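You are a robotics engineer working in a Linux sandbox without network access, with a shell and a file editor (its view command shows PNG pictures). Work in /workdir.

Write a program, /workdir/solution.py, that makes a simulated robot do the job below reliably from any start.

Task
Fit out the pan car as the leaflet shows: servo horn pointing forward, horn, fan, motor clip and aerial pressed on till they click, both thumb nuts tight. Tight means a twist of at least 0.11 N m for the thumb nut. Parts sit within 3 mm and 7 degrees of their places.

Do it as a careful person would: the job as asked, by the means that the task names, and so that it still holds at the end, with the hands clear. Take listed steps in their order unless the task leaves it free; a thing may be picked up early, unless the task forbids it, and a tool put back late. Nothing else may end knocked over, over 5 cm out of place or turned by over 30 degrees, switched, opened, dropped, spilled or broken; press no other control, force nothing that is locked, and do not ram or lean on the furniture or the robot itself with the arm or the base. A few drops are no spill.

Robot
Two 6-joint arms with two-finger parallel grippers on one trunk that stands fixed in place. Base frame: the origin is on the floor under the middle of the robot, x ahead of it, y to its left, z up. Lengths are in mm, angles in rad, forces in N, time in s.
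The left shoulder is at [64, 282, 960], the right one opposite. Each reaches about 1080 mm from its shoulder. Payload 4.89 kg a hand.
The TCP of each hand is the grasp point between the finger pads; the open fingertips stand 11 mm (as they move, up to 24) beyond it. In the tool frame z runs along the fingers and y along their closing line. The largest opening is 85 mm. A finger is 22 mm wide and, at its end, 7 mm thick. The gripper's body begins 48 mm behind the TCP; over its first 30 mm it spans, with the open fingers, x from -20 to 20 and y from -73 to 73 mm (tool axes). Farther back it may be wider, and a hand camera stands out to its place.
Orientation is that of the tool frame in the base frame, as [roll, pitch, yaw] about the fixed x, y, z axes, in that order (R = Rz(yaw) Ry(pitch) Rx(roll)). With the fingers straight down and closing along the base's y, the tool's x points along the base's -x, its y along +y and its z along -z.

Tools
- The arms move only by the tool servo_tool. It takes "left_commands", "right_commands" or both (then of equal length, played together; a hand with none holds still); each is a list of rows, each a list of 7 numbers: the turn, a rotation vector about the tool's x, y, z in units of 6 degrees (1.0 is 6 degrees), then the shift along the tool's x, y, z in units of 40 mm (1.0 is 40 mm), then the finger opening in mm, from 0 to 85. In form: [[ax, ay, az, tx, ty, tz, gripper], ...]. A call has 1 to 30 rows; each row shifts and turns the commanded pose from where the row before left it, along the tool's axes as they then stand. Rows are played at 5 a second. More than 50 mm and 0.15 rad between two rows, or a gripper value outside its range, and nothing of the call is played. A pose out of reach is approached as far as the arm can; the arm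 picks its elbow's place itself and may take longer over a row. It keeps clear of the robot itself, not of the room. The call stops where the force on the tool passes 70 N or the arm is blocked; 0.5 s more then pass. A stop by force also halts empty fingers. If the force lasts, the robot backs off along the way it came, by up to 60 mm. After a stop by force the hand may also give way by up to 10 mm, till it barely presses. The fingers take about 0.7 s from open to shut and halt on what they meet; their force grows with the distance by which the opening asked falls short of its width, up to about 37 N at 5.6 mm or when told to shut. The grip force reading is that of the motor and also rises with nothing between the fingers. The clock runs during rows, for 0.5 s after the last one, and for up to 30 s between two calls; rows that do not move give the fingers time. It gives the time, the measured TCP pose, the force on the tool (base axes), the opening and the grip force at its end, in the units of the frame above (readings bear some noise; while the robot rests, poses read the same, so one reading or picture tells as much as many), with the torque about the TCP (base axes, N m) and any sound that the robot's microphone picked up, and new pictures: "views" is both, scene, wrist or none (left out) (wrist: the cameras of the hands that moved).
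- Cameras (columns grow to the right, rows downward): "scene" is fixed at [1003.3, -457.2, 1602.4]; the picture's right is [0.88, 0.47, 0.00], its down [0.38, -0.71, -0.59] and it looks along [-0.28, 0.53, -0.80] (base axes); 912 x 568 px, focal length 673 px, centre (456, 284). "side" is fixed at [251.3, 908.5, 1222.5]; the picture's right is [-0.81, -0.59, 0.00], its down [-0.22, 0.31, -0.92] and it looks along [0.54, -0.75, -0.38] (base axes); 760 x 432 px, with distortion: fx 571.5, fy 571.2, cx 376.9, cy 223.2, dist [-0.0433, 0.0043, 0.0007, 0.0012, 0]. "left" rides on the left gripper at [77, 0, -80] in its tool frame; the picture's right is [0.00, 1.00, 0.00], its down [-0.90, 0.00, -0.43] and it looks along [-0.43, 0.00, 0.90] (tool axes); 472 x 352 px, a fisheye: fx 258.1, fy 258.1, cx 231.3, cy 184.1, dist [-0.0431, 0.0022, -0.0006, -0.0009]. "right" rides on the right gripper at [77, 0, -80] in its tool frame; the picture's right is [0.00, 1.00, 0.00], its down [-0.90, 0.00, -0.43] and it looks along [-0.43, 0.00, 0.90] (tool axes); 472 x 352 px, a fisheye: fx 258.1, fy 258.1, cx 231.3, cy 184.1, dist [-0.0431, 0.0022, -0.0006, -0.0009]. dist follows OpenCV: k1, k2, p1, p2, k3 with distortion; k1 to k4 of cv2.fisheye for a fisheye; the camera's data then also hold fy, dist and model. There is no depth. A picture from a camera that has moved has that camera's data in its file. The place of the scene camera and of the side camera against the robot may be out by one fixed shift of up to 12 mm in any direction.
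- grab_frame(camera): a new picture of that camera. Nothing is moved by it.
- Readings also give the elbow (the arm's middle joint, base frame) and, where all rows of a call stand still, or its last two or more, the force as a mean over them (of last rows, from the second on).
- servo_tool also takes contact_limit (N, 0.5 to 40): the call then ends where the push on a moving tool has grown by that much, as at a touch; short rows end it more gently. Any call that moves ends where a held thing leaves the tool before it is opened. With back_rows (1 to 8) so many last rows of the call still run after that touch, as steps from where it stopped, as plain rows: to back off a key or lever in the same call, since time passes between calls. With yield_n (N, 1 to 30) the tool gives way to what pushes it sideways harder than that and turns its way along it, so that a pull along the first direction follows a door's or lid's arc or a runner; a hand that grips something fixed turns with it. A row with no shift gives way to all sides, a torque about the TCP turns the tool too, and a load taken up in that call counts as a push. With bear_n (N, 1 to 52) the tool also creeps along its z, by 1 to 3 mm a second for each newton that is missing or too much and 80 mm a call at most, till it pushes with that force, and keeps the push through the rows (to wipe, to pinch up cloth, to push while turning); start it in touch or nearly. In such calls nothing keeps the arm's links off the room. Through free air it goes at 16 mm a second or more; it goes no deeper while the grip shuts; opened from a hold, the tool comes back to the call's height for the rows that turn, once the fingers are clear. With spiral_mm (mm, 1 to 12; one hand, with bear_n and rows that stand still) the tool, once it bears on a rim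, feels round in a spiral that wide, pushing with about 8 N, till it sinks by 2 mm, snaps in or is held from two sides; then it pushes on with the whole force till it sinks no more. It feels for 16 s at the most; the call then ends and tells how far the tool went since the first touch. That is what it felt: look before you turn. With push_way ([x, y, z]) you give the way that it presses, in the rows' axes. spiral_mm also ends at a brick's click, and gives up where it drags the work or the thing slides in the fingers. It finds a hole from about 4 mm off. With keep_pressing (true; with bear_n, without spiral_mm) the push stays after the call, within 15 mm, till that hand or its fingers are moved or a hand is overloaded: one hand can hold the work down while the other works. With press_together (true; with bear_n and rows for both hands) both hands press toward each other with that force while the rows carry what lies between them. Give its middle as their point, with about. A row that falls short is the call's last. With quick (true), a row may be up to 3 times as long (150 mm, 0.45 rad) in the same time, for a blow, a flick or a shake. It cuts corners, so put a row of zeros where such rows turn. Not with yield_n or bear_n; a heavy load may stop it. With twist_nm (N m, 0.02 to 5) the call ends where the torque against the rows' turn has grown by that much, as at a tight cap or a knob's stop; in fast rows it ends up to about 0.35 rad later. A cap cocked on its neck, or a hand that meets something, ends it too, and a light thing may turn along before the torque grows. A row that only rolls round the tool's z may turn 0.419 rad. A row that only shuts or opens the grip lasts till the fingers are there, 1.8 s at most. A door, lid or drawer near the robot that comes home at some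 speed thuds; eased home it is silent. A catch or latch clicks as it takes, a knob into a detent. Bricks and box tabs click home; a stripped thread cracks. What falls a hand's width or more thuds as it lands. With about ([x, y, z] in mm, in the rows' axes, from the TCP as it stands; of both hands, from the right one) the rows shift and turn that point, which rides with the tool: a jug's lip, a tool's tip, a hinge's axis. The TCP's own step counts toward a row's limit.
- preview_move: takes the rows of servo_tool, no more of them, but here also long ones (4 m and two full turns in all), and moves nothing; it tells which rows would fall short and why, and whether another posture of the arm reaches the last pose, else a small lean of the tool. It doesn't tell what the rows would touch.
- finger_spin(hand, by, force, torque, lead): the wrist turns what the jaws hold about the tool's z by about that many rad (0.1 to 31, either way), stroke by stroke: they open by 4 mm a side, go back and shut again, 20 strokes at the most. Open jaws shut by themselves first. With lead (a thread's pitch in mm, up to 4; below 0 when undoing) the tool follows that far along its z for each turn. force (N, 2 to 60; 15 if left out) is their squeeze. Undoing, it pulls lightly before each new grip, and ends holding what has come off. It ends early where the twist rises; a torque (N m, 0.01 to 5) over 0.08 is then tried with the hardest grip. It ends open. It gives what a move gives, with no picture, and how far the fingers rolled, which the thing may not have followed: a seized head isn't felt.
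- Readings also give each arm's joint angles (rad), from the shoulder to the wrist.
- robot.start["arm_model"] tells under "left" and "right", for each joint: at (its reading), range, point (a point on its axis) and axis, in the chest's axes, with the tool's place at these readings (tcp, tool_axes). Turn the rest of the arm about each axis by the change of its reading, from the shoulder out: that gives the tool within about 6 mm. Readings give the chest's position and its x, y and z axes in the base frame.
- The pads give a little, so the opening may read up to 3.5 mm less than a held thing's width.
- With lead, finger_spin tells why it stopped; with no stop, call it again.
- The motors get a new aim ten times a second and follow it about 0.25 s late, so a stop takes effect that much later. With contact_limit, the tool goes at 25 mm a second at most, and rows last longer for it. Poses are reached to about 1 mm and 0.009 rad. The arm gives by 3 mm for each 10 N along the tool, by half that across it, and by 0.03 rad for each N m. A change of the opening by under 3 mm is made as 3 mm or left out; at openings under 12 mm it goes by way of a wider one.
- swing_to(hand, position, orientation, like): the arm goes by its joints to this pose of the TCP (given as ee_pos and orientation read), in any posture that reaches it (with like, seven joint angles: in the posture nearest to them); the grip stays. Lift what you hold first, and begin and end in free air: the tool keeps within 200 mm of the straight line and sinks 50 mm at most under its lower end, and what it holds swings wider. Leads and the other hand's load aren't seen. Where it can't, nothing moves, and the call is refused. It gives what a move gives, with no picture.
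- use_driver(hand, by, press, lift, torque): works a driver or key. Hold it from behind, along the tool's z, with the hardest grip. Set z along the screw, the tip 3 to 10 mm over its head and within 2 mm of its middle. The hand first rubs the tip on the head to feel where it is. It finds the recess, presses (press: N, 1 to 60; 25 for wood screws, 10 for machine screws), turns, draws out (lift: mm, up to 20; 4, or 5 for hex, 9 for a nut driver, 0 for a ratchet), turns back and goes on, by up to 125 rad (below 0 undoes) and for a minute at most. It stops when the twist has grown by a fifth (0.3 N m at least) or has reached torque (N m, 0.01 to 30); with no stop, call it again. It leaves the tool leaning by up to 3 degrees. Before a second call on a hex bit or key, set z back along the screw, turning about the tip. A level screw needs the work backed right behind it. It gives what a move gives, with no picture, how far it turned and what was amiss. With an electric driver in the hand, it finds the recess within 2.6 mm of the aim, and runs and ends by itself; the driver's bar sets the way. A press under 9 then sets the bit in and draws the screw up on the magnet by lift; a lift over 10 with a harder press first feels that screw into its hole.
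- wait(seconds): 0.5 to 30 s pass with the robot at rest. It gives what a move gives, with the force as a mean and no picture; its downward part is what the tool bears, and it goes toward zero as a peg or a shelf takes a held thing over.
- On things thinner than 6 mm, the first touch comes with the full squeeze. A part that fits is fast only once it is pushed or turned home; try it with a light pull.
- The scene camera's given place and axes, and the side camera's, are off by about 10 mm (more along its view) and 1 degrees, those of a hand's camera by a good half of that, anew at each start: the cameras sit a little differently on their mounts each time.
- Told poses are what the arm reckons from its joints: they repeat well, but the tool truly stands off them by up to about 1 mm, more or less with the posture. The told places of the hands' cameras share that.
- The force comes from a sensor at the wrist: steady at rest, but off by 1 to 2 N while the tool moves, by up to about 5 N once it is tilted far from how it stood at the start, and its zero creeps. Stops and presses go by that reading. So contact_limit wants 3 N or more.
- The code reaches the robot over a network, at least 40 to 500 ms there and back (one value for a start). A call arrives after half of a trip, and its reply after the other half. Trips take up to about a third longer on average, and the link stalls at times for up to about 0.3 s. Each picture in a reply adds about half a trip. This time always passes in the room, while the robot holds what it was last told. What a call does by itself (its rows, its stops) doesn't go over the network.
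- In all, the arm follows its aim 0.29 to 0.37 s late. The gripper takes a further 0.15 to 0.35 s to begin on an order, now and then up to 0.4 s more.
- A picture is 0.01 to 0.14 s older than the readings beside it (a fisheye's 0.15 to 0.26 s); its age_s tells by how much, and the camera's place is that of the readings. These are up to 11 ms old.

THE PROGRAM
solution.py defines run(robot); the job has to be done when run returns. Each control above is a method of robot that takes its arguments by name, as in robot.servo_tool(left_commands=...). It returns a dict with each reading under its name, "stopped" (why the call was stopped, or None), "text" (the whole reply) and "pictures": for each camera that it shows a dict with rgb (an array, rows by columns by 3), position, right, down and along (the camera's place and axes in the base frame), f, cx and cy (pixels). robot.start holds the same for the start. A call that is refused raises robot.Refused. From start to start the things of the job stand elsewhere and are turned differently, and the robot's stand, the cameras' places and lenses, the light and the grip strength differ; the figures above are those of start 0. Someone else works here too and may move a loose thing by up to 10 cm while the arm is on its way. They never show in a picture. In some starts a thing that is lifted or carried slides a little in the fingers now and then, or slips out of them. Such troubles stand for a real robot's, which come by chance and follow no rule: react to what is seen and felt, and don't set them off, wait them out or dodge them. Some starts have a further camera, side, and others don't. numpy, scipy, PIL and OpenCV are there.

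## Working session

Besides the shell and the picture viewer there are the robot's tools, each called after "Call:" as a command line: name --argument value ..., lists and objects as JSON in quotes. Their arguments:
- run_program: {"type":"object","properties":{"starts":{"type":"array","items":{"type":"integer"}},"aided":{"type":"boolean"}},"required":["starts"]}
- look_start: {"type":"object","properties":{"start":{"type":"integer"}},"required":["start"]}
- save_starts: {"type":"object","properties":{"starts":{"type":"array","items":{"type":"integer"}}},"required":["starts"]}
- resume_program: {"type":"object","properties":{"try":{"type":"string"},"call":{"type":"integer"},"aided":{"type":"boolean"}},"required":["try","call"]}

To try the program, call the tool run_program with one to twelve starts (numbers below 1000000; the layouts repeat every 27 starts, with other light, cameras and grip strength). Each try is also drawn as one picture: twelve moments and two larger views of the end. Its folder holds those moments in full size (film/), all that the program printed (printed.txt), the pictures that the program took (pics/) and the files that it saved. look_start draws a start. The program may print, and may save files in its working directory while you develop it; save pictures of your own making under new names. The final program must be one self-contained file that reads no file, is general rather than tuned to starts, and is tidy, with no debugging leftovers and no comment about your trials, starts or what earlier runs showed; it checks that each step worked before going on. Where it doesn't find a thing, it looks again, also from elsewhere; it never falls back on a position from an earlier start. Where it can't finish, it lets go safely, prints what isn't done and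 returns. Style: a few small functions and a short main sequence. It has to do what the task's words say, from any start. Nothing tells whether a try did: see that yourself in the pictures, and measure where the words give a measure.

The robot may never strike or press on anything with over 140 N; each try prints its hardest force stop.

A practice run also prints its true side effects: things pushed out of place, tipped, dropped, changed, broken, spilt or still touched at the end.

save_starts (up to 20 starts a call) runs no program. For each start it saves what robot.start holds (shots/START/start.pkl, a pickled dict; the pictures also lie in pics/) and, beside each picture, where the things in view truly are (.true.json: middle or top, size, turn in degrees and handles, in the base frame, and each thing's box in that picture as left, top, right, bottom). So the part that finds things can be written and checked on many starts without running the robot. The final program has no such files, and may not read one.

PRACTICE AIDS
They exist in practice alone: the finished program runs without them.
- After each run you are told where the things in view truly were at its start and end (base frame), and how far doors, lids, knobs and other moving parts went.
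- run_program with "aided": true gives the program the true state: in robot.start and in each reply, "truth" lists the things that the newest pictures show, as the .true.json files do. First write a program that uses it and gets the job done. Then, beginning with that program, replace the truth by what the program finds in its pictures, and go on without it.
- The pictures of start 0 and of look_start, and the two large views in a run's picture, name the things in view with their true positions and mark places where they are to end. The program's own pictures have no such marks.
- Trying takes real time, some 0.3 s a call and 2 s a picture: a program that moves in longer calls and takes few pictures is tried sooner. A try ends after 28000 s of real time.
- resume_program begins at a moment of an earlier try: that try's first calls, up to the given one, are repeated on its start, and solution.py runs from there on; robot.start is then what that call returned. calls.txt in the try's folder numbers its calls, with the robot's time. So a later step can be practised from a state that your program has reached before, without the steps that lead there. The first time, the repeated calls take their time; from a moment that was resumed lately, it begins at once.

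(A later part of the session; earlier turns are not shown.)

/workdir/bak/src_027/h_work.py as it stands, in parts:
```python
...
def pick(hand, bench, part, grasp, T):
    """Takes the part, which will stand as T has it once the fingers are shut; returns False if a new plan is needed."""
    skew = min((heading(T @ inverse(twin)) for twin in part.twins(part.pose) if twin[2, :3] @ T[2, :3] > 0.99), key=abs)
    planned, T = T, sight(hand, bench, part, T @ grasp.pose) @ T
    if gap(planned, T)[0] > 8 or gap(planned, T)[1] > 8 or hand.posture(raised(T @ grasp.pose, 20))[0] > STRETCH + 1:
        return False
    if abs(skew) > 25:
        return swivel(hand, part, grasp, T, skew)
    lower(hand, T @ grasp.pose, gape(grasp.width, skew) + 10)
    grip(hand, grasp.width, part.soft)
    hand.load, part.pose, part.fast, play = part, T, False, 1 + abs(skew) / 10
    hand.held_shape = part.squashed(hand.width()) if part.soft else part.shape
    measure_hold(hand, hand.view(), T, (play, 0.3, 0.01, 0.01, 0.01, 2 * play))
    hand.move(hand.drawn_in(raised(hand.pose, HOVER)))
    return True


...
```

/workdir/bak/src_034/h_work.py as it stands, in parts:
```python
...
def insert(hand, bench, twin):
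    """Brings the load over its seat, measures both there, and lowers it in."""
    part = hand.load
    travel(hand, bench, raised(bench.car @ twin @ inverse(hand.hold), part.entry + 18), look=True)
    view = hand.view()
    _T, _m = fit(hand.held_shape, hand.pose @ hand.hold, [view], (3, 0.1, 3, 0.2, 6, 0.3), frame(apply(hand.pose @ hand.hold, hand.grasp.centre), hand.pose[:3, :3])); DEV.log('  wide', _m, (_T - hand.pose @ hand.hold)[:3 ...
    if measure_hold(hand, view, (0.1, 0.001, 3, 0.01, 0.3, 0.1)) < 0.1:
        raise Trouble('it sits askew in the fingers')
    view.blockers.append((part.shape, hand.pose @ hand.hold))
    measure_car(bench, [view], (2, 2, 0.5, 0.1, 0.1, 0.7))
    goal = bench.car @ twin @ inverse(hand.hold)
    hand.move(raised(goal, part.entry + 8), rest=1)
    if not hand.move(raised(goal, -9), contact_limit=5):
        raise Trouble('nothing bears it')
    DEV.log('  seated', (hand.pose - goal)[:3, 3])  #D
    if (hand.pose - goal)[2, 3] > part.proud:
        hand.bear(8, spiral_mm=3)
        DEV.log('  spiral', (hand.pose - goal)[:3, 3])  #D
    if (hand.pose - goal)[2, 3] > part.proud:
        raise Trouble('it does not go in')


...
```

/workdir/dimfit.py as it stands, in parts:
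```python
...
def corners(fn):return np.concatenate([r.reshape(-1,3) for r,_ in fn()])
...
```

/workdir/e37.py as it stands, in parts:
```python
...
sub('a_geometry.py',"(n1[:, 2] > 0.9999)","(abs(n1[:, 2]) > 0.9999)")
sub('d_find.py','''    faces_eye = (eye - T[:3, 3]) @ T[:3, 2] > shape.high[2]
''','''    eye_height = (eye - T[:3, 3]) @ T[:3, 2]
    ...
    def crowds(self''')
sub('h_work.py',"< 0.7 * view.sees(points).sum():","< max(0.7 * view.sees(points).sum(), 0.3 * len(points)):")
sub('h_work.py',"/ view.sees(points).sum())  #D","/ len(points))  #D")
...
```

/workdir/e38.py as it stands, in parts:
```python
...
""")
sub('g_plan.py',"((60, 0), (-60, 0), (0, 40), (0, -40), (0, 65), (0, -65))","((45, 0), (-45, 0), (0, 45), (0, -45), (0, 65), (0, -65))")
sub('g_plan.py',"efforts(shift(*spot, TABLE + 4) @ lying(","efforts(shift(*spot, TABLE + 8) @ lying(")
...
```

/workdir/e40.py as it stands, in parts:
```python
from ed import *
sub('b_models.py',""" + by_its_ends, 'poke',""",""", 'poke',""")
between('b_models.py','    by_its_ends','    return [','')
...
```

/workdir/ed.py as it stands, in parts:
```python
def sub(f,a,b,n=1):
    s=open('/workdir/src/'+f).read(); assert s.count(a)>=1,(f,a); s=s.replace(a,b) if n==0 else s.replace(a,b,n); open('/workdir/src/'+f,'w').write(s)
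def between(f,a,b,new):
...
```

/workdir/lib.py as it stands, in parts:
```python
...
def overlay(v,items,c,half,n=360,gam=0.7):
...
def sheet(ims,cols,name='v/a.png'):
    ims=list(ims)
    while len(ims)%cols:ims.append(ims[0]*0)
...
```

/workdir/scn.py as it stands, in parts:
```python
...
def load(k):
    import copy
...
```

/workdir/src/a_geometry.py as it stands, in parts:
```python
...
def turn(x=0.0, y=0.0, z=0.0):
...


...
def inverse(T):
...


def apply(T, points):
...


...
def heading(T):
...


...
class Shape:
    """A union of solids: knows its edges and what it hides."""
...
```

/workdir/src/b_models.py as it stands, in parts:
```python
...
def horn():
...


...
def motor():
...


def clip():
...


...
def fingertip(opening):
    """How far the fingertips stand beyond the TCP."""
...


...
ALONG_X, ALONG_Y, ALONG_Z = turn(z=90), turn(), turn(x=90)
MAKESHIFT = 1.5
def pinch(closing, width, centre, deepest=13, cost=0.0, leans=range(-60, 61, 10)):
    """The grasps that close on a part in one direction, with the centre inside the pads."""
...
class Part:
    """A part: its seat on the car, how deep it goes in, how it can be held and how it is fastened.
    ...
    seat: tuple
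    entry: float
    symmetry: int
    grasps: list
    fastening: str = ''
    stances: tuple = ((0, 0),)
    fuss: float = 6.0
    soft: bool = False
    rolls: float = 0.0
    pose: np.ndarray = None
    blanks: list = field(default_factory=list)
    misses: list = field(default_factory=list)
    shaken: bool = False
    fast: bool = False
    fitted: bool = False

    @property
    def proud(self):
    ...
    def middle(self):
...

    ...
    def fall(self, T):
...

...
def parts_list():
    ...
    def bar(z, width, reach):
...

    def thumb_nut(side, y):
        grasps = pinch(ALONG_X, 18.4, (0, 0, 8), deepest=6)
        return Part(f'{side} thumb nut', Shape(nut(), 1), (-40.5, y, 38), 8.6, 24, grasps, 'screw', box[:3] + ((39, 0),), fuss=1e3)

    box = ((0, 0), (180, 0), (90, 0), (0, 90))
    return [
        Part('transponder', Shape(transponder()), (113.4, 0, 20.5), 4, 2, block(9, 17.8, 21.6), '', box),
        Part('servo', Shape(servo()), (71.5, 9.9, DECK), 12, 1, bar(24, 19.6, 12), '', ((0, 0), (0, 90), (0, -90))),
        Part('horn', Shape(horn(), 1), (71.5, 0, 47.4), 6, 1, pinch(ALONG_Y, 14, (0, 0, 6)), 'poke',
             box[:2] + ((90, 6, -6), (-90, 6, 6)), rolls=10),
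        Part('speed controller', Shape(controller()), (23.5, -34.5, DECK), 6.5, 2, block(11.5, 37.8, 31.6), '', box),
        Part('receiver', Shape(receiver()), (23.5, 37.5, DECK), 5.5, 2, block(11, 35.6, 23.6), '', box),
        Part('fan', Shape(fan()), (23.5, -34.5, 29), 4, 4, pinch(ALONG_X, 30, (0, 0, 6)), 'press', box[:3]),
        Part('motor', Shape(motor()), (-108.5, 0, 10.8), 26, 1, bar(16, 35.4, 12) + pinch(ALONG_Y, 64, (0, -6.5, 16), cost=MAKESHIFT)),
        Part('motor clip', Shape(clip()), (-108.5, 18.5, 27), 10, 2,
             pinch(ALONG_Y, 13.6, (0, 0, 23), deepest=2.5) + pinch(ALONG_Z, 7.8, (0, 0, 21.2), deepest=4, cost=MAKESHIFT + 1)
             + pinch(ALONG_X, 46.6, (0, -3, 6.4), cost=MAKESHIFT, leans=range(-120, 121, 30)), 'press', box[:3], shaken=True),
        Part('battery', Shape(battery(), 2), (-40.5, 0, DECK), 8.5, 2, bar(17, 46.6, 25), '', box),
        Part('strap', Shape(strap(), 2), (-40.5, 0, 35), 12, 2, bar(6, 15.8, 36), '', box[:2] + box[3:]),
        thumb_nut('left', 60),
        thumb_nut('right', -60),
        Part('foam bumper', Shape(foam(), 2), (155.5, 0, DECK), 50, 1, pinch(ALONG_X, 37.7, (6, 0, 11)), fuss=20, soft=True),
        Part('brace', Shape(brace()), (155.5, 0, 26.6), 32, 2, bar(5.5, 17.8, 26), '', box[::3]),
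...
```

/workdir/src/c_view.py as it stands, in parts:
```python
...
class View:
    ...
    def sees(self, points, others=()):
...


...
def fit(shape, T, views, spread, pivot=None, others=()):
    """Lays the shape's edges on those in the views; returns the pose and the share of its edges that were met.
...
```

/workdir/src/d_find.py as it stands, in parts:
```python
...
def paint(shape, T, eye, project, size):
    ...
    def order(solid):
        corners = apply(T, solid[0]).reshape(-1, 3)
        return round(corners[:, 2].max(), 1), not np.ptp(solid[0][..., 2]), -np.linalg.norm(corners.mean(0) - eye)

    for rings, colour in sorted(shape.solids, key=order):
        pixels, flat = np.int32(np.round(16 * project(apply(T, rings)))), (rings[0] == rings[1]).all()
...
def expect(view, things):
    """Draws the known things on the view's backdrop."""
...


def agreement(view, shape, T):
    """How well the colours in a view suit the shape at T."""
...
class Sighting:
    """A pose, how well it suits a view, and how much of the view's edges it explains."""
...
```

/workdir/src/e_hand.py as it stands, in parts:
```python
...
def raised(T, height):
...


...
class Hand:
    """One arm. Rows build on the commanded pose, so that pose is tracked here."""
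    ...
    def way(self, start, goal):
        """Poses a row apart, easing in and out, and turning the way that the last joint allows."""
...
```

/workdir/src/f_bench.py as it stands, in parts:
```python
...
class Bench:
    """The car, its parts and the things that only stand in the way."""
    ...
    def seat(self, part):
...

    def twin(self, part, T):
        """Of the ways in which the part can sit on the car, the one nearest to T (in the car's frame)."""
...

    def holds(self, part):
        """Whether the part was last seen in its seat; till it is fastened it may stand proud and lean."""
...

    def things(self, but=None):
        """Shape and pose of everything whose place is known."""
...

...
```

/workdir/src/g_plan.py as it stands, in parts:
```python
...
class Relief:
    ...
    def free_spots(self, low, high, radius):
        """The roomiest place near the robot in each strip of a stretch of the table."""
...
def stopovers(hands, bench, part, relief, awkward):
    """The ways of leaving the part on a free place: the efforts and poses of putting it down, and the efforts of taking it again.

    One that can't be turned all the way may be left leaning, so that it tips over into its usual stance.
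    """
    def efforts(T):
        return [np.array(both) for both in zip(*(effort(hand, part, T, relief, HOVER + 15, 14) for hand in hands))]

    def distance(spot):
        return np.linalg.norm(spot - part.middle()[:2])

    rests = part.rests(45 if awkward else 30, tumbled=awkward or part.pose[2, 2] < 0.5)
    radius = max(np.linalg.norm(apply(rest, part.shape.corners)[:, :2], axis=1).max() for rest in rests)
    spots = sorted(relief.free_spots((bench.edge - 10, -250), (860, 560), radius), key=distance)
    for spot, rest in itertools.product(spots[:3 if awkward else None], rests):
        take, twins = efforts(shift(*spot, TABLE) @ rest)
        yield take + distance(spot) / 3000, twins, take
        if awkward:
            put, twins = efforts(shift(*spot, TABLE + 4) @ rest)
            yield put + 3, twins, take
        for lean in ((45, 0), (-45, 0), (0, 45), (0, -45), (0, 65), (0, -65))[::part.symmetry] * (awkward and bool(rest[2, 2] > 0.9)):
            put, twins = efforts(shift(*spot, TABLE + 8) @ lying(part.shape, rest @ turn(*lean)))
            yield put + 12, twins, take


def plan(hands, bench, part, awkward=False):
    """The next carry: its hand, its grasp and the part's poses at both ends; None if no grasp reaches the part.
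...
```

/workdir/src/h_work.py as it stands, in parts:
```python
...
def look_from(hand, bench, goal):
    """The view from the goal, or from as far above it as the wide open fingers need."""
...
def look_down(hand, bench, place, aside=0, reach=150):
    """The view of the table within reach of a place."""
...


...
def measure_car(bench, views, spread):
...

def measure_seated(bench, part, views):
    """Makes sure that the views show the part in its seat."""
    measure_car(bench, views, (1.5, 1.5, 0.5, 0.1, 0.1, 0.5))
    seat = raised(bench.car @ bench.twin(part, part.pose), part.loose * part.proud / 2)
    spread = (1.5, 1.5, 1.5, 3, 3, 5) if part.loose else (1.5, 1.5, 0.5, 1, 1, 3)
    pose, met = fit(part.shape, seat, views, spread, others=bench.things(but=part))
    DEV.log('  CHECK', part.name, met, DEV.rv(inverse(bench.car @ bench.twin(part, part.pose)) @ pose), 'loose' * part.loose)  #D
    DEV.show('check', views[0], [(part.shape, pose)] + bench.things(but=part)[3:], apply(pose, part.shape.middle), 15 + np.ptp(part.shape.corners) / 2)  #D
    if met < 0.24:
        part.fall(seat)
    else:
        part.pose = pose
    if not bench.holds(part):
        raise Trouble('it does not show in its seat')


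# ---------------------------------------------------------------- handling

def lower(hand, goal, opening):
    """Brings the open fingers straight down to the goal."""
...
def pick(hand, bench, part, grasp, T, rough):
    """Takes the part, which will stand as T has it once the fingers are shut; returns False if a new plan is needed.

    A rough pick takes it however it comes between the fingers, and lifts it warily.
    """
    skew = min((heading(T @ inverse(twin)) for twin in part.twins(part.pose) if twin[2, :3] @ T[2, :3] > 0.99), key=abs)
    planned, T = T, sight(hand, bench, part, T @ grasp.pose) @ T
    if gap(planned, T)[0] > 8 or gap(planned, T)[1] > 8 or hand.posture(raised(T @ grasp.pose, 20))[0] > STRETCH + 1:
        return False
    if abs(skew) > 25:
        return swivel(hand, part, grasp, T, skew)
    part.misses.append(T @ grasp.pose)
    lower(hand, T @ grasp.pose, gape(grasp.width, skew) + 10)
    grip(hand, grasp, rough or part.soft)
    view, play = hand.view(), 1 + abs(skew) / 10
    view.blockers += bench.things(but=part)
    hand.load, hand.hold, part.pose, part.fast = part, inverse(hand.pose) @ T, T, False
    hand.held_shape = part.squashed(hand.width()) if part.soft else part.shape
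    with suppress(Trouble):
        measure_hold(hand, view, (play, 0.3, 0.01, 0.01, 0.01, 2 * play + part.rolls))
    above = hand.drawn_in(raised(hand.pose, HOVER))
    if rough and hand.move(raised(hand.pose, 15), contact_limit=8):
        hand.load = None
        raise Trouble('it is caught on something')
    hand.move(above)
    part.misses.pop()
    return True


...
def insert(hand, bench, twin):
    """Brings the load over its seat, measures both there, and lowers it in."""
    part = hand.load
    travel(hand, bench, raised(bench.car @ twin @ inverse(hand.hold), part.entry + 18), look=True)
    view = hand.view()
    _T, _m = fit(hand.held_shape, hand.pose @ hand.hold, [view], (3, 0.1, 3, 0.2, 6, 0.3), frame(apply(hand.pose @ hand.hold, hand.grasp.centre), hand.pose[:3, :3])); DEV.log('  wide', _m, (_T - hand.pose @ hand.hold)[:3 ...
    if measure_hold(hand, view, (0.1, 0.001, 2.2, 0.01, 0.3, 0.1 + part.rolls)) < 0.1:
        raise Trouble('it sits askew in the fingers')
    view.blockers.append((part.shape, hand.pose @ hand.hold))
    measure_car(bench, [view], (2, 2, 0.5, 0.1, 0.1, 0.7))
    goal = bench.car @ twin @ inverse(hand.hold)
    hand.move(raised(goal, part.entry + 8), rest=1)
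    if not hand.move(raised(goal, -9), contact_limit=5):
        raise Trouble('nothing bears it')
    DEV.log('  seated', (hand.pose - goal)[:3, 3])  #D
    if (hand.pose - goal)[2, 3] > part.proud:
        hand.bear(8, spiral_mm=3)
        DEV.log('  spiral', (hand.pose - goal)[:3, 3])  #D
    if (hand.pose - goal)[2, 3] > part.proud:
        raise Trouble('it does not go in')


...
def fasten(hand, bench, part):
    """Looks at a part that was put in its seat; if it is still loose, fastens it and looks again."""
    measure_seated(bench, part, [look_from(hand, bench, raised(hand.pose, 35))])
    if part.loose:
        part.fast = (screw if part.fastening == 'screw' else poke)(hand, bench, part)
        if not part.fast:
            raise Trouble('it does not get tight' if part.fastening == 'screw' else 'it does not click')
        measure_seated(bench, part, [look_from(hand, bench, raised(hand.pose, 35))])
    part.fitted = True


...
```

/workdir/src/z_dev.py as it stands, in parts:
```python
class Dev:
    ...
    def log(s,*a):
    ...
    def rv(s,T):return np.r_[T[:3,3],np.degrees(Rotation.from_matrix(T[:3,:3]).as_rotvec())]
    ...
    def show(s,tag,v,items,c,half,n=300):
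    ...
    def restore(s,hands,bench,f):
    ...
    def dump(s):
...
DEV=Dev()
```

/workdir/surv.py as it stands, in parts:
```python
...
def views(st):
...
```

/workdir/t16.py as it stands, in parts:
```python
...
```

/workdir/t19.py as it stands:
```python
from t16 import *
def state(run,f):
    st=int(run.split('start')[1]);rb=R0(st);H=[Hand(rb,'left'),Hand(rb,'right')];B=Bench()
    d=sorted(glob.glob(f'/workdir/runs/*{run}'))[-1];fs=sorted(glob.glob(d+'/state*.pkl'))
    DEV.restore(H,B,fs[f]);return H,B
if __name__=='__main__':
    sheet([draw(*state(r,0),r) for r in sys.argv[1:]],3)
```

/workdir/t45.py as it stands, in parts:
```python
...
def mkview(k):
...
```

```bash
cd /workdir && cat > t47.py <<'E'
from lib import *
from t45 import mkview
import collections
B=Bench();R=collections.defaultdict(list)
for f in sorted(glob.glob(f'runs/{sys.argv[1]}/views.pkl')):
    V=pickle.load(open(f,'rb'))
    for i,k in enumerate(V):
        if k['tag']=='check' and V[i-1]['tag']=='car':
            B.car=V[i-1]['poses'][0];p=apply(inverse(B.car),k['poses'][0][:3,3])
            j=min(range(15),key=lambda j:np.linalg.norm(p-B.parts[j].seat));part=B.parts[j]
            if len(V[i-1]['poses'])-1!=j:continue
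            for m in range(j,min(j+3,15)):
                q=B.parts[m];v=mkview(k)
                others=[(B.chassis,B.car)]+[(o.shape,B.seat(o)) for o in B.parts[:j+(m>j)]]
                T=k['poses'][0] if m==j else B.seat(q)
                if m>j and v.sees(apply(T,q.shape.points)).mean()<0.6:continue
                expect(v,others)
                try:T,met=fit(q.shape,T,[v],(1.5,1.5,1.5,3,3,5) if q.fastening else (1.5,1.5,0.5,1,1,3),others=others)
                except Trouble:continue
                R[q.name,m==j].append((met,agreement(v,q.shape,T),f.split('/')[1]))
pickle.dump(dict(R),open(sys.argv[2],'wb'))
E
export OMP_NUM_THREADS=1; (python3 t47.py '03[35]_*' chk1.pkl & python3 t47.py '02[678]_start?[0-5]' chk2.pkl; wait); cat > t48.py <<'E'
import pickle,numpy as np,collections
R=collections.defaultdict(list)
for f in('chk1.pkl','chk2.pkl'):
    for k,v in pickle.load(open(f,'rb')).items():R[k]+=v
for n in dict.fromkeys(k[0] for k in R):
    s=n.ljust(17)
    for pos in(True,False):
        a=np.array([x[:2] for x in R[n,pos]]).reshape(-1,2)
        if len(a):
            sc=np.sort(np.sqrt(a[:,0]*a[:,1].clip(0)));f=(lambda x:np.sort(x)[:2]) if pos else (lambda x:np.sort(x)[-2:])
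            s+=f' | {"POS" if pos else "neg"} n{len(a)} met {f(a[:,0]).round(2)} agr {f(a[:,1]).round(2)} sc {f(sc).round(2)}'
    print(s)
E
python3 t48.py
```

```text
transponder       | POS n26 met [0.55 0.57] agr [0.55 0.57] sc [0.56 0.57]
servo             | POS n27 met [0.4  0.41] agr [0.68 0.68] sc [0.54 0.55] | neg n26 met [0.4  0.45] agr [-0.    0.01] sc [0.   0.05]
horn              | POS n61 met [0.45 0.45] agr [0.59 0.65] sc [0.54 0.55] | neg n53 met [0.22 0.24] agr [0.26 0.27] sc [0.22 0.24]
speed controller  | POS n25 met [0.32 0.32] agr [0.65 0.65] sc [0.46 0.47] | neg n88 met [0.38 0.42] agr [0.01 0.01] sc [0.04 0.05]
receiver          | POS n24 met [0.5  0.53] agr [0.61 0.66] sc [0.61 0.61] | neg n86 met [0.38 0.4 ] agr [0.31 0.5 ] sc [0.3  0.38]
fan               | POS n23 met [0.31 0.31] agr [0.75 0.76] sc [0.5 0.5] | neg n49 met [0.34 0.36] agr [0.07 0.15] sc [0.15 0.2 ]
motor             | POS n27 met [0.19 0.24] agr [0.22 0.24] sc [0.24 0.25] | neg n47 met [0.28 0.28] agr [0.29 0.3 ] sc [0.28 0.28]
motor clip        | POS n22 met [0.41 0.45] agr [0.71 0.72] sc [0.56 0.58] | neg n49 met [0.45 0.48] agr [0.25 0.26] sc [0.21 0.24]
battery           | POS n22 met [0.56 0.57] agr [0.27 0.27] sc [0.39 0.4 ] | neg n49 met [0.4  0.42] agr [0.1  0.13] sc [0.16 0.16]
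strap             | POS n22 met [0.43 0.47] agr [0.69 0.7 ] sc [0.59 0.6 ] | neg n44 met [0.23 0.24] agr [0.47 0.47] sc [0.3  0.31]
left thumb nut    | POS n44 met [0.48 0.48] agr [0.62 0.62] sc [0.55 0.55] | neg n44 met [0.37 0.4 ] agr [0.47 0.52] sc [0.33 0.36]
right thumb nut   | POS n44 met [0.53 0.55] agr [0.51 0.51] sc [0.56 0.56] | neg n66 met [0.21 0.22] agr [0.5  0.54] sc [0.23 0.23]
foam bumper       | POS n22 met [0.3  0.33] agr [0.49 0.5 ] sc [0.41 0.42] | neg n82 met [0.19 0.21] agr [0.3  0.32] sc [0.19 0.21]
brace             | POS n22 met [0.56 0.59] agr [0.64 0.64] sc [0.62 0.62] | neg n62 met [0.21 0.22] agr [0.18 0.26] sc [0.18 0.2 ]
aerial            | POS n22 met [0.42 0.43] agr [0.63 0.68] sc [0.52 0.54] | neg n44 met [0.25 0.26] agr [0.34 0.36] sc [0.23 0.25]
```

```bash
cd /workdir && cat >> t48.py <<'E'
for n in('motor','battery','foam bumper'):print(n,[(round(float(m),2),round(float(a),2),r[-4:]) for m,a,r in sorted(R[n,True],key=lambda x:x[0]*x[1])[:9]])
E
python3 t48.py | tail -3; grep -n "check\|CHECK" runs/035_start1007/dev.txt | head -0; python3 - <<'E'
import pickle,cv2,numpy as np,glob
ims=[]
for run in ('035_start1007','035_start1019'):
    fs=sorted(glob.glob(f'/workdir/runs/{run}/o*.png'))
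    V=[k for k in pickle.load(open(f'/workdir/runs/{run}/views.pkl','rb')) if 'poses' in k]
    ch=[i for i,k in enumerate(V) if k['tag']=='check']
    for j in (7,9,15):ims.append(cv2.imread(fs[ch[j]]))
cv2.imwrite('/workdir/v/a.png',np.vstack([np.hstack(ims[:3]),np.hstack(ims[3:])]))
E
```

```text
motor [(0.24, 0.24, '1014'), (0.28, 0.22, '1014'), (0.19, 0.33, '1014'), (0.27, 0.25, '1014'), (0.31, 0.25, '1014'), (0.5, 0.33, '1017'), (0.42, 0.53, 'rt78'), (0.43, 0.52, '1022'), (0.45, 0.51, 'rt33')]
battery [(0.56, 0.27, 'rt30'), (0.59, 0.28, 'rt11'), (0.62, 0.27, '1022'), (0.59, 0.29, '1018'), (0.57, 0.3, '1019'), (0.65, 0.28, '1000'), (0.61, 0.3, 'rt55'), (0.61, 0.3, 'rt74'), (0.61, 0.31, 'rt65')]
foam bumper [(0.33, 0.5, 'rt30'), (0.33, 0.54, 'rt33'), (0.36, 0.5, '1017'), (0.3, 0.62, 'rt78'), (0.37, 0.51, 'rt74'), (0.38, 0.5, '1018'), (0.39, 0.49, '1007'), (0.37, 0.52, 'rt11'), (0.36, 0.54, 'rt21')]
```

View /workdir/v/a.png

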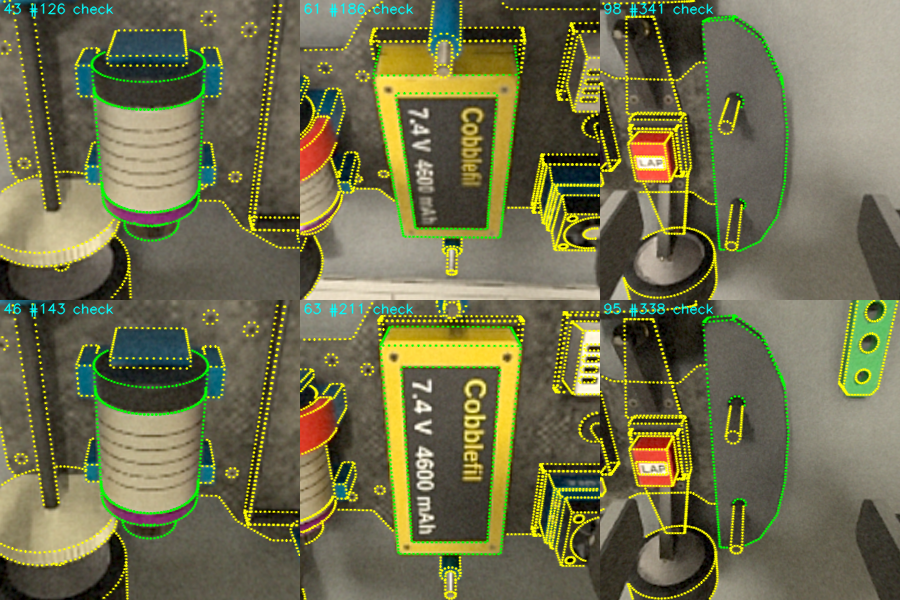

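```bash
cd /workdir && cat > t49.py <<'E'
from lib import *
from t45 import mkview
ims=[]
for f in sorted(glob.glob('runs/03[35]_*'))+sorted(glob.glob('runs/02[67]_*')):
    st=sorted(glob.glob(f+'/state*.pkl'))
    if not st:continue
    d=pickle.load(open(st[0],'rb'));n=int(f.split('start')[1])
    print(f,n%27,'edge',round(d['edge']),'rest',d['by'][2][:3,3].round() if len(d['by'])>2 else None,round(heading(d['by'][2])) if len(d['by'])>2 else '','motor',d['parts'][6][0][:3,3].round())
    if len(d['by'])>2 and len(ims)<10:
        c=d['by'][2][:3,3]+(0,0,11);V=[mkview(k) for k in pickle.load(open(f+'/views.pkl','rb')) if k['tag']=='survey']
        V=[v for v in V if v.sees(c[None])[0]]
        if V:ims.append(overlay(min(V,key=lambda v:np.linalg.norm(v.eye[:3,3]-c)),[],c,50,260))
sheet(ims,5)
E
export OMP_NUM_THREADS=1; python3 t49.py; cat t30.py
```

```text
runs/033_start55 1 edge 653 rest [ 782. -116.  740.] 0 motor [1023. -220.  740.]
runs/033_start58 4 edge 642 rest [782. -64. 740.] 0 motor [ 734. -259.  740.]
runs/033_start65 11 edge 662 rest [782.  36. 740.] 0 motor [ 845. -233.  740.]
runs/033_start74 20 edge 669 rest [782. -16. 740.] 0 motor [897. -97. 740.]
runs/033_start77 23 edge 694 rest [830. -64. 740.] 0 motor [ 753. -130.  740.]
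runs/033_start78 24 edge 651 rest [782. -16. 740.] 0 motor [ 808. -240.  740.]
runs/035_start1000 1 edge 653 rest [ 782. -116.  740.] 0 motor [1023. -221.  740.]
runs/035_start1007 8 edge 641 rest [782. -16. 740.] 0 motor [697. -47. 740.]
runs/035_start1014 15 edge 677 rest [782. -16. 740.] 0 motor [ 775. -254.  740.]
runs/035_start1017 18 edge 725 rest [830. -64. 740.] 0 motor [ 816. -188.  740.]
runs/035_start1018 19 edge 697 rest [742. -44. 740.] 15 motor [ 754. -121.  740.]
runs/035_start1019 20 edge 669 rest [782. -16. 740.] 0 motor [897. -97. 740.]
runs/035_start1022 23 edge 695 rest [834. -64. 740.] 0 motor [ 754. -131.  740.]
runs/035_start1023 24 edge 651 rest [782. -16. 740.] 0 motor [ 808. -240.  740.]
runs/035_start999 0 edge 630 rest [782. -16. 740.] 0 motor [ 737. -216.  740.]
runs/026_start11 11 edge 662 rest [782.  36. 740.] 0 motor [ 845. -233.  740.]
runs/026_start17 17 edge 706 rest [830.  84. 740.] 0 motor [724. 125. 740.]
runs/026_start20 20 edge 669 rest [782. -16. 740.] 0 motor [897. -96. 740.]
runs/026_start21 21 edge 645 rest [ 782. -116.  740.] 0 motor [ 842. -237.  740.]
runs/027_start16 16 edge 653 rest [782. -16. 740.] 0 motor [989.   6. 740.]
runs/027_start24 24 edge 651 rest [782. -16. 740.] 0 motor [ 808. -239.  740.]
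runs/027_start25 25 edge 653 rest [782. -16. 740.] 0 motor [705. -67. 740.]
runs/027_start26 26 edge 651 rest [782. -16. 740.] 0 motor [ 698. -139.  740.]
runs/027_start27 0 edge 630 rest [782. -16. 740.] 0 motor [ 737. -216.  740.]
runs/027_start29 2 edge 634 rest [782.  32. 740.] 0 motor [687.  73. 740.]
runs/027_start30 3 edge 671 rest [782. -64. 740.] 0 motor [ 698. -198.  740.]
runs/027_start31 4 edge 642 rest [782. -64. 740.] 0 motor [ 733. -259.  740.]
from t19 import *
import time
DEV.log=print
H,B=state('028_start32',0)
for p in B.parts:
    if len(sys.argv)>1 and not any(a in p.name for a in sys.argv[1:]):continue
    if 'right' in p.name:continue
    keep=p.pose;t=time.time();print(p.name,len(makeshifts(p.shape)),round(time.time()-t,1))
    spot=max(Relief(B.things(but=p)).free_spots((680,-250),(860,560),60),key=lambda s:-abs(s[1]))
    for st in p.stances[1:]:
        p.shaken=True;p.pose=shift(*spot,TABLE)@turn(z=25)@lying(p.shape,turn(*st));t=time.time()
        print(' ',st,end='');r=plan(H,B,p) or plan(H,B,p,True);print('     ',round(time.time()-t,1),'' if r else 'NONE')
    p.pose=keep
```

View /workdir/v/a.png

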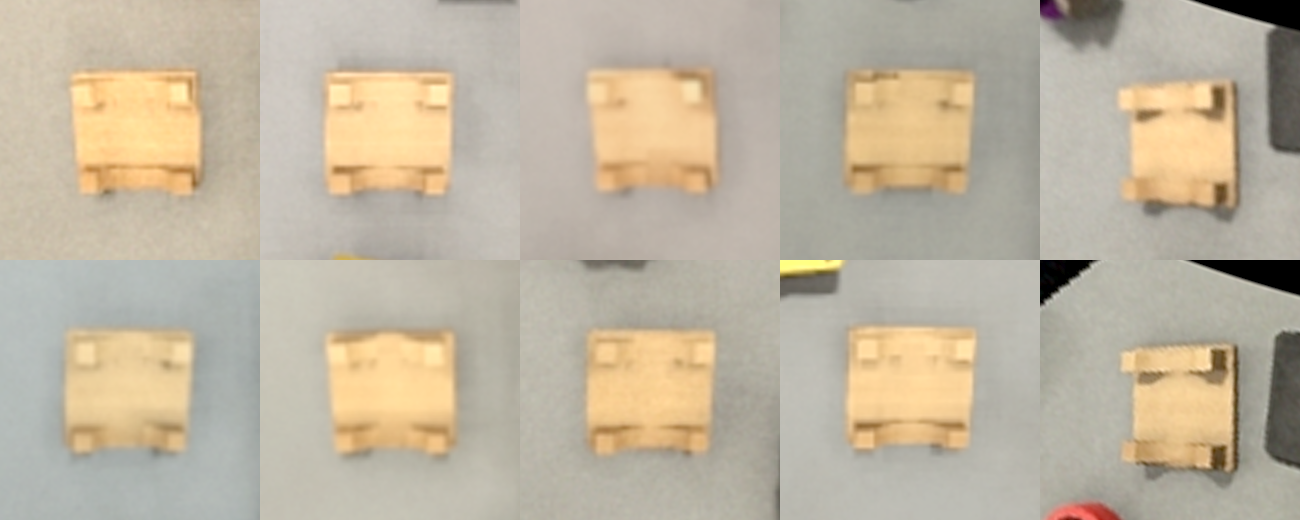

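```bash
cd /workdir && cat > e41.py <<'E'
from ed import *
# marks of an upright shape are painted in its own order
sub('d_find.py',"""        corners = apply(T, solid[0]).reshape(-1, 3)
        return round(corners[:, 2].max(), 1), not np.ptp(solid[0][..., 2]), -np.linalg.norm(corners.mean(0) - eye)
""","""        corners = apply(T, solid[0])
        top = (solid[0] if T[2, 2] > 0.98 else corners)[..., 2].max()
        return round(top, 1), not np.ptp(solid[0][..., 2]), -np.linalg.norm(corners.mean((0, 1)) - eye)
""")
# horn on the flats of its hub
sub('b_models.py',"""    def thumb_nut(side, y):""","""    def hub(yaw):
        \"\"\"On two flats of the horn's ten-sided hub, with the pads off its arm.\"\"\"
        def fits(grasp):
            (x, y, z), (hub_x, _, _) = (apply(inverse(grasp.pose), points).T for points in (arm, (0, 0, 7)))
            return abs(hub_x) < 7 and not ((abs(x) < 11) & (abs(y) > 7.3) & (z < fingertip(13.4) + 0.5)).any()

        arm = Shape(horn()[1:2], 1).points
        return [*filter(fits, pinch(turn(z=yaw), 13.4, apply(turn(z=yaw), (-4, 0, 6))))]

    def thumb_nut(side, y):""")
sub('b_models.py',"""pinch(ALONG_Y, 14, (0, 0, 6)), 'poke',
             box[:2] + ((90, 6, -6), (-90, 6, 6)), rolls=10),""","""hub(18) + hub(-18), 'poke',
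             box[:2] + ((90, 6, -6), (-90, 6, 6))),""")
sub('b_models.py',"    rolls: float = 0.0\n","    rolls: bool = False\n")
sub('b_models.py',"""        Part('motor', Shape(motor()), (-108.5, 0, 10.8), 26, 1, bar(16, 35.4, 12) + pinch(ALONG_Y, 64, (0, -6.5, 16), cost=MAKESHIFT)),""",
"""        Part('motor', Shape(motor()), (-108.5, 0, 10.8), 26, 1,
             bar(16, 35.4, 12) + pinch(ALONG_Y, 64, (0, -6.5, 16), cost=MAKESHIFT), rolls=True),""")
sub('h_work.py',"2 * play + part.rolls))","2 * play))")
sub('h_work.py',"0.3, 0.1 + part.rolls))","0.3, 0.1))")
# seat check by edges and colour
between('h_work.py','def measure_seated','    if not bench.holds(part):','''def measure_seated(bench, part, views):
    """Makes sure that the views show the part in its seat, by its edges and its colours; the horn may point any way."""
    def sighting(T):
        pose, met = fit(part.shape, T, views, (1.5, 1.5, 1.5, 3, 3, 5) if part.loose else (1.5, 1.5, 0.5, 1, 1, 3), others=others)
        return Sighting(pose, np.sqrt(met * np.mean([max(agreement(view, part.shape, pose), 0) for view in views])))

    measure_car(bench, views, (1.5, 1.5, 0.5, 0.1, 0.1, 0.5))
    others, seat = bench.things(but=part), raised(bench.car @ bench.twin(part, part.pose), part.loose * part.proud / 2)
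    for view in views:
        expect(view, others)
    yaws = range(-36, 37, 12) if part.fastening == 'poke' else [0]
    best = max((sighting(seat @ turn(z=yaw)) for yaw in yaws), key=lambda sighting: sighting.score)
    DEV.log('  CHECK', part.name, best.score, DEV.rv(inverse(bench.car @ bench.twin(part, part.pose)) @ best.pose), 'loose' * part.loose)  #D
    DEV.show('check', views[0], [(part.shape, best.pose)] + bench.things(but=part)[3:], apply(best.pose, part.shape.middle), 15 + np.ptp(part.shape.corners) / 2)  #D
    if best.score < 0.34:
        part.fall(seat)
    else:
        part.pose = best.pose
''')
sub('h_work.py',"""    measure_seated(bench, part, [look_from(hand, bench, raised(hand.pose, 35))])
    if part.loose:""","""    views = [look_from(hand, bench, raised(hand.pose, 35))]
    if part.fastening == 'poke':
        views.append(look_down(hand, bench, part.middle(), reach=115))
    measure_seated(bench, part, views)
    if part.loose:""")
# round things away from the edge
sub('g_plan.py',"""    One that can't be turned all the way may be left leaning, so that it tips over into its usual stance.
""","""    One that can't be turned all the way may be left leaning, so that it tips over into its usual stance.
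    One that rolls should lie far from the table's edge, and so that it can't roll towards it.
""")
sub('g_plan.py',"""    spots = sorted(relief.free_spots((bench.edge - 10, -250), (860, 560), radius), key=distance)
""","""    spots = sorted((spot for margin in {-10, 60 if part.rolls else -10}
                    for spot in relief.free_spots((bench.edge + margin, -250), (860, 560), radius)), key=distance)
""")
sub('g_plan.py',"""        yield take + distance(spot) / 3000, twins, take
""","""        risk = part.rolls * (max(bench.edge + 110 - spot[0], 0) / 50 + abs(rest[0, 0]))
        yield take + risk + distance(spot) / 3000, twins, take
""")
E
cat ed.py; python3 e41.py; grep -n "rolls" src/*.py; cat t19.py | head -30
```

```text
def sub(f,a,b,n=1):
    s=open('/workdir/src/'+f).read(); assert s.count(a)>=1,(f,a); s=s.replace(a,b) if n==0 else s.replace(a,b,n); open('/workdir/src/'+f,'w').write(s)
def between(f,a,b,new):
    s=open('/workdir/src/'+f).read(); i=s.index(a); j=s.index(b,i) if b else len(s); open('/workdir/src/'+f,'w').write(s[:i]+new+s[j:])
src/b_models.py:228:    rolls: bool = False
src/b_models.py:318:             bar(16, 35.4, 12) + pinch(ALONG_Y, 64, (0, -6.5, 16), cost=MAKESHIFT), rolls=True),
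src/g_plan.py:70:    One that rolls should lie far from the table's edge, and so that it can't roll towards it.
src/g_plan.py:80:    spots = sorted((spot for margin in {-10, 60 if part.rolls else -10}
src/g_plan.py:84:        risk = part.rolls * (max(bench.edge + 110 - spot[0], 0) / 50 + abs(rest[0, 0]))
from t16 import *
def state(run,f):
    st=int(run.split('start')[1]);rb=R0(st);H=[Hand(rb,'left'),Hand(rb,'right')];B=Bench()
    d=sorted(glob.glob(f'/workdir/runs/*{run}'))[-1];fs=sorted(glob.glob(d+'/state*.pkl'))
    DEV.restore(H,B,fs[f]);return H,B
if __name__=='__main__':
    sheet([draw(*state(r,0),r) for r in sys.argv[1:]],3)
```

```bash
cd /workdir && cat > t50.py <<'E'
from t19 import *
import os
DEV.log=lambda *a:print(*[round(float(v),2) if isinstance(v,(float,np.floating)) else v for v in a],end=' ')
seen={}
for f in sorted(glob.glob('runs/0[23]*_start*')):
    st=sorted(glob.glob(f+'/state*.pkl'))
    if st and int(st[0][-7:-4])<20 and f>'runs/020':seen[int(f.split('start')[1])%27]=st[0]
for L,f in sorted(seen.items()):
    rb=R0(L);H=[Hand(rb,'left'),Hand(rb,'right')];B=Bench();DEV.restore(H,B,f)
    for i,p in enumerate(B.parts):
        if p.name in sys.argv[1:]:
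            print('\n',L,end=' ');r=plan(H,B,p)
            if r is None:print('NONE',end='')
            else:print('yaw',round(heading(r[3])),'tip',apply(r[1].pose,(0,0,fingertip(r[1].width))).round(1),end='')
        p.fitted=True
print(len(Bench().parts[2].grasps),sorted(set(range(27))-set(seen)))
E
export OMP_NUM_THREADS=1; python3 t50.py horn | sed 's/  */ /g' & python3 t50.py motor > /tmp/m.txt; wait; sed 's/  */ /g' /tmp/m.txt | grep -v "left tilts 0.0 0"
```

```text
 0 plan horn 1.76 left tilts 20.0 20.0 w 13.4 c [-4. 1. 6.] to [844. 287. 787.] 0 yaw 90 tip [-3.5 1.1 5.1]
 1 plan horn 13.18 left tilts 50.0 50.0 w 13.4 c [-4. -1. 6.] to [744. 350. 740.] 0 yaw 180 tip [2.8 0.9 8. ]
 2 plan horn 0.64 left tilts 0.0 0.01 w 13.4 c [-4. 1. 6.] to [845. 338. 787.] 0 yaw 90 tip [-3.8 1.2 5. ]
 3 plan horn 0.57 left tilts 0.0 0.0 w 13.4 c [-4. -1. 6.] to [861. 227. 787.] 0 yaw 87 tip [-3.8 -1.2 5. ]
 4 plan horn 0.57 left tilts 0.0 0.0 w 13.4 c [-4. -1. 6.] to [844. 245. 787.] 0 yaw 90 tip [-3.8 -1.2 5. ]
 5 plan horn 0.63 left tilts 0.0 0.0 w 13.4 c [-4. 1. 6.] to [852. 272. 787.] 0 yaw 90 tip [-3.8 1.2 5. ]
 6 plan horn 0.64 left tilts 0.0 0.0 w 13.4 c [-4. -1. 6.] to [821. 254. 787.] 0 yaw 91 tip [-3.8 -1.2 5. ]
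 7 plan horn 0.58 left tilts 0.0 0.01 w 13.4 c [-4. -1. 6.] to [885. 316. 787.] 0 yaw 90 tip [-3.8 -1.2 5. ]
 8 plan horn 0.67 left tilts 0.0 0.0 w 13.4 c [-4. -1. 6.] to [896. 282. 787.] 0 yaw 87 tip [-3.8 -1.2 5. ]
 9 plan horn 0.64 left tilts 0.0 0.0 w 13.4 c [-4. -1. 6.] to [845. 187. 787.] 0 yaw 90 tip [-3.8 -1.2 5. ]
 10 plan horn 0.6 left tilts 0.0 0.01 w 13.4 c [-4. -1. 6.] to [826. 384. 787.] 0 yaw 92 tip [-3.8 -1.2 5. ]
 11 plan horn 0.57 left tilts 0.0 0.0 w 13.4 c [-4. 1. 6.] to [859. 342. 787.] 0 yaw 86 tip [-3.8 1.2 5. ]
 12 plan horn 0.62 left tilts 0.0 0.0 w 13.4 c [-4. -1. 6.] to [842. 298. 787.] 0 yaw 90 tip [-3.8 -1.2 5. ]
 13 plan horn 0.64 left tilts 0.0 0.01 w 13.4 c [-4. 1. 6.] to [883. 336. 787.] 0 yaw 85 tip [-3.8 1.2 5. ]
 14 NONE
 15 NONE
 16 plan horn 0.62 left tilts 0.0 0.0 w 13.4 c [-4. -1. 6.] to [884. 318. 787.] 0 yaw 95 tip [-3.8 -1.2 5. ]
 17 plan horn 4.71 left tilts 10.0 10.0 w 13.4 c [-4. -1. 6.] to [895. 388. 787.] 0 yaw 90 tip [-3.4 -1.1 3.5]
 18 plan horn 9.5 left tilts 40.0 40.0 w 13.4 c [-4. 1. 6.] to [827. 445. 740.] 0 yaw 150 tip [ 3. -1. 6.8]
 19 plan horn 0.6 left tilts 0.0 0.0 w 13.4 c [-4. -1. 6.] to [900. 257. 787.] 0 yaw 97 tip [-3.8 -1.2 5. ]
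 20 plan horn 0.6 left tilts 0.0 0.01 w 13.4 c [-4. 1. 6.] to [844. 289. 787.] 0 yaw 90 tip [-3.8 1.2 5. ]
 21 plan horn 0.62 left tilts 0.0 0.0 w 13.4 c [-4. -1. 6.] to [845. 188. 787.] 0 yaw 90 tip [-3.8 -1.2 5. ]
 22 plan horn 0.62 left tilts 0.0 0.0 w 13.4 c [-4. -1. 6.] to [853. 200. 787.] 0 yaw 87 tip [-3.8 -1.2 5. ]
 23 plan horn 0.62 left tilts 0.0 0.0 w 13.4 c [-4. -1. 6.] to [895. 238. 787.] 0 yaw 90 tip [-3.8 -1.2 5. ]
 24 plan horn 0.6 left tilts 0.0 0.0 w 13.4 c [-4. 1. 6.] to [843. 288. 787.] 0 yaw 90 tip [-3.8 1.2 5. ]
 25 plan horn 0.58 left tilts 0.0 0.0 w 13.4 c [-4. 1. 6.] to [862. 279. 787.] 0 yaw 90 tip [-3.8 1.2 5. ]
 26 plan horn 0.61 left tilts 0.0 0.0 w 13.4 c [-4. -1. 6.] to [876. 153. 787.] 0 yaw -90 tip [-3.8 -1.2 5. ]180 []

 0 plan motor 1.27 right tilts 0.0 0.0 w 35.4 c [ 0 0 16] to [ 766. -131. 740.] 0 yaw 90 tip [-0. -0. 3.]
 1 plan motor 2.95 right tilts 30.0 30.0 w 35.4 c [ 0 0 16] to [745. 346. 740.] 0 yaw 120 tip [-0. -4.5 8.2]
 4 plan motor 0.58 left tilts 10.0 10.0 w 35.4 c [ 0 0 16] to [842. 65. 751.] 0 yaw 90 tip [ 0. 1. 10.1]
 5 plan motor 1.45 right tilts 10.0 10.0 w 35.4 c [ 0 0 16] to [ 783. -103. 740.] 0 yaw 90 tip [0. 2.3 3.2]
 11 plan motor 1.4 right tilts 0.0 0.0 w 35.4 c [ 0 0 16] to [775. -50. 740.] 0 yaw 90 tip [-0. -0. 3.]
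 12 plan motor 1.25 right tilts 0.0 0.0 w 35.4 c [ 0 0 16] to [ 775. -114. 740.] 0 yaw 90 tip [-0. -0. 3.]
 13 plan motor 4.18 right tilts 40.0 40.0 w 64 c [ 0. -6. 16.] to [768. -50. 740.] 0 yaw 90 tip [ 5.8 -6.5 9.1]
 15 plan motor 1.61 right tilts 0.0 0.0 w 35.4 c [ 0 0 16] to [853. -57. 740.] 0 yaw 90 tip [-0. -0. 3.]
 16 plan motor 2.05 right tilts 30.0 30.0 w 35.4 c [ 0 0 16] to [758. 149. 740.] 0 yaw 90 tip [-0. -4.5 8.2]
 17 plan motor 1.4 right tilts 0.0 0.0 w 35.4 c [ 0 0 16] to [813. -85. 740.] 0 yaw 90 tip [-0. -0. 3.]
 18 plan motor 1.35 left tilts 20.0 20.0 w 35.4 c [ 0 0 16] to [915. 52. 751.] 0 yaw 84 tip [-0. -1.4 12.2]
 19 plan motor 0.53 left tilts 10.0 10.0 w 35.4 c [ 0 0 16] to [921. 78. 751.] 0 yaw 97 tip [-0. -1.6 7.1]
 20 plan motor CROWDED 1.27 right tilts 0.0 0.0 w 35.4 c [ 0 0 16] to [ 808. -106. 740.] 0 yaw 90 tip [-0. -0. 7.]
 21 plan motor 2.31 left tilts 30.0 30.0 w 35.4 c [ 0 0 16] to [796. 449. 740.] 0 yaw 90 tip [0. 4.5 8.2]
 22 plan motor 1.69 right tilts 0.0 0.0 w 35.4 c [ 0 0 16] to [846. -84. 740.] 0 yaw 90 tip [-0. -0. 3.]
 24 plan motor 1.55 right tilts 0.0 0.0 w 35.4 c [ 0 0 16] to [836. -89. 740.] 0 yaw 90 tip [-0. -0. 3.]
```

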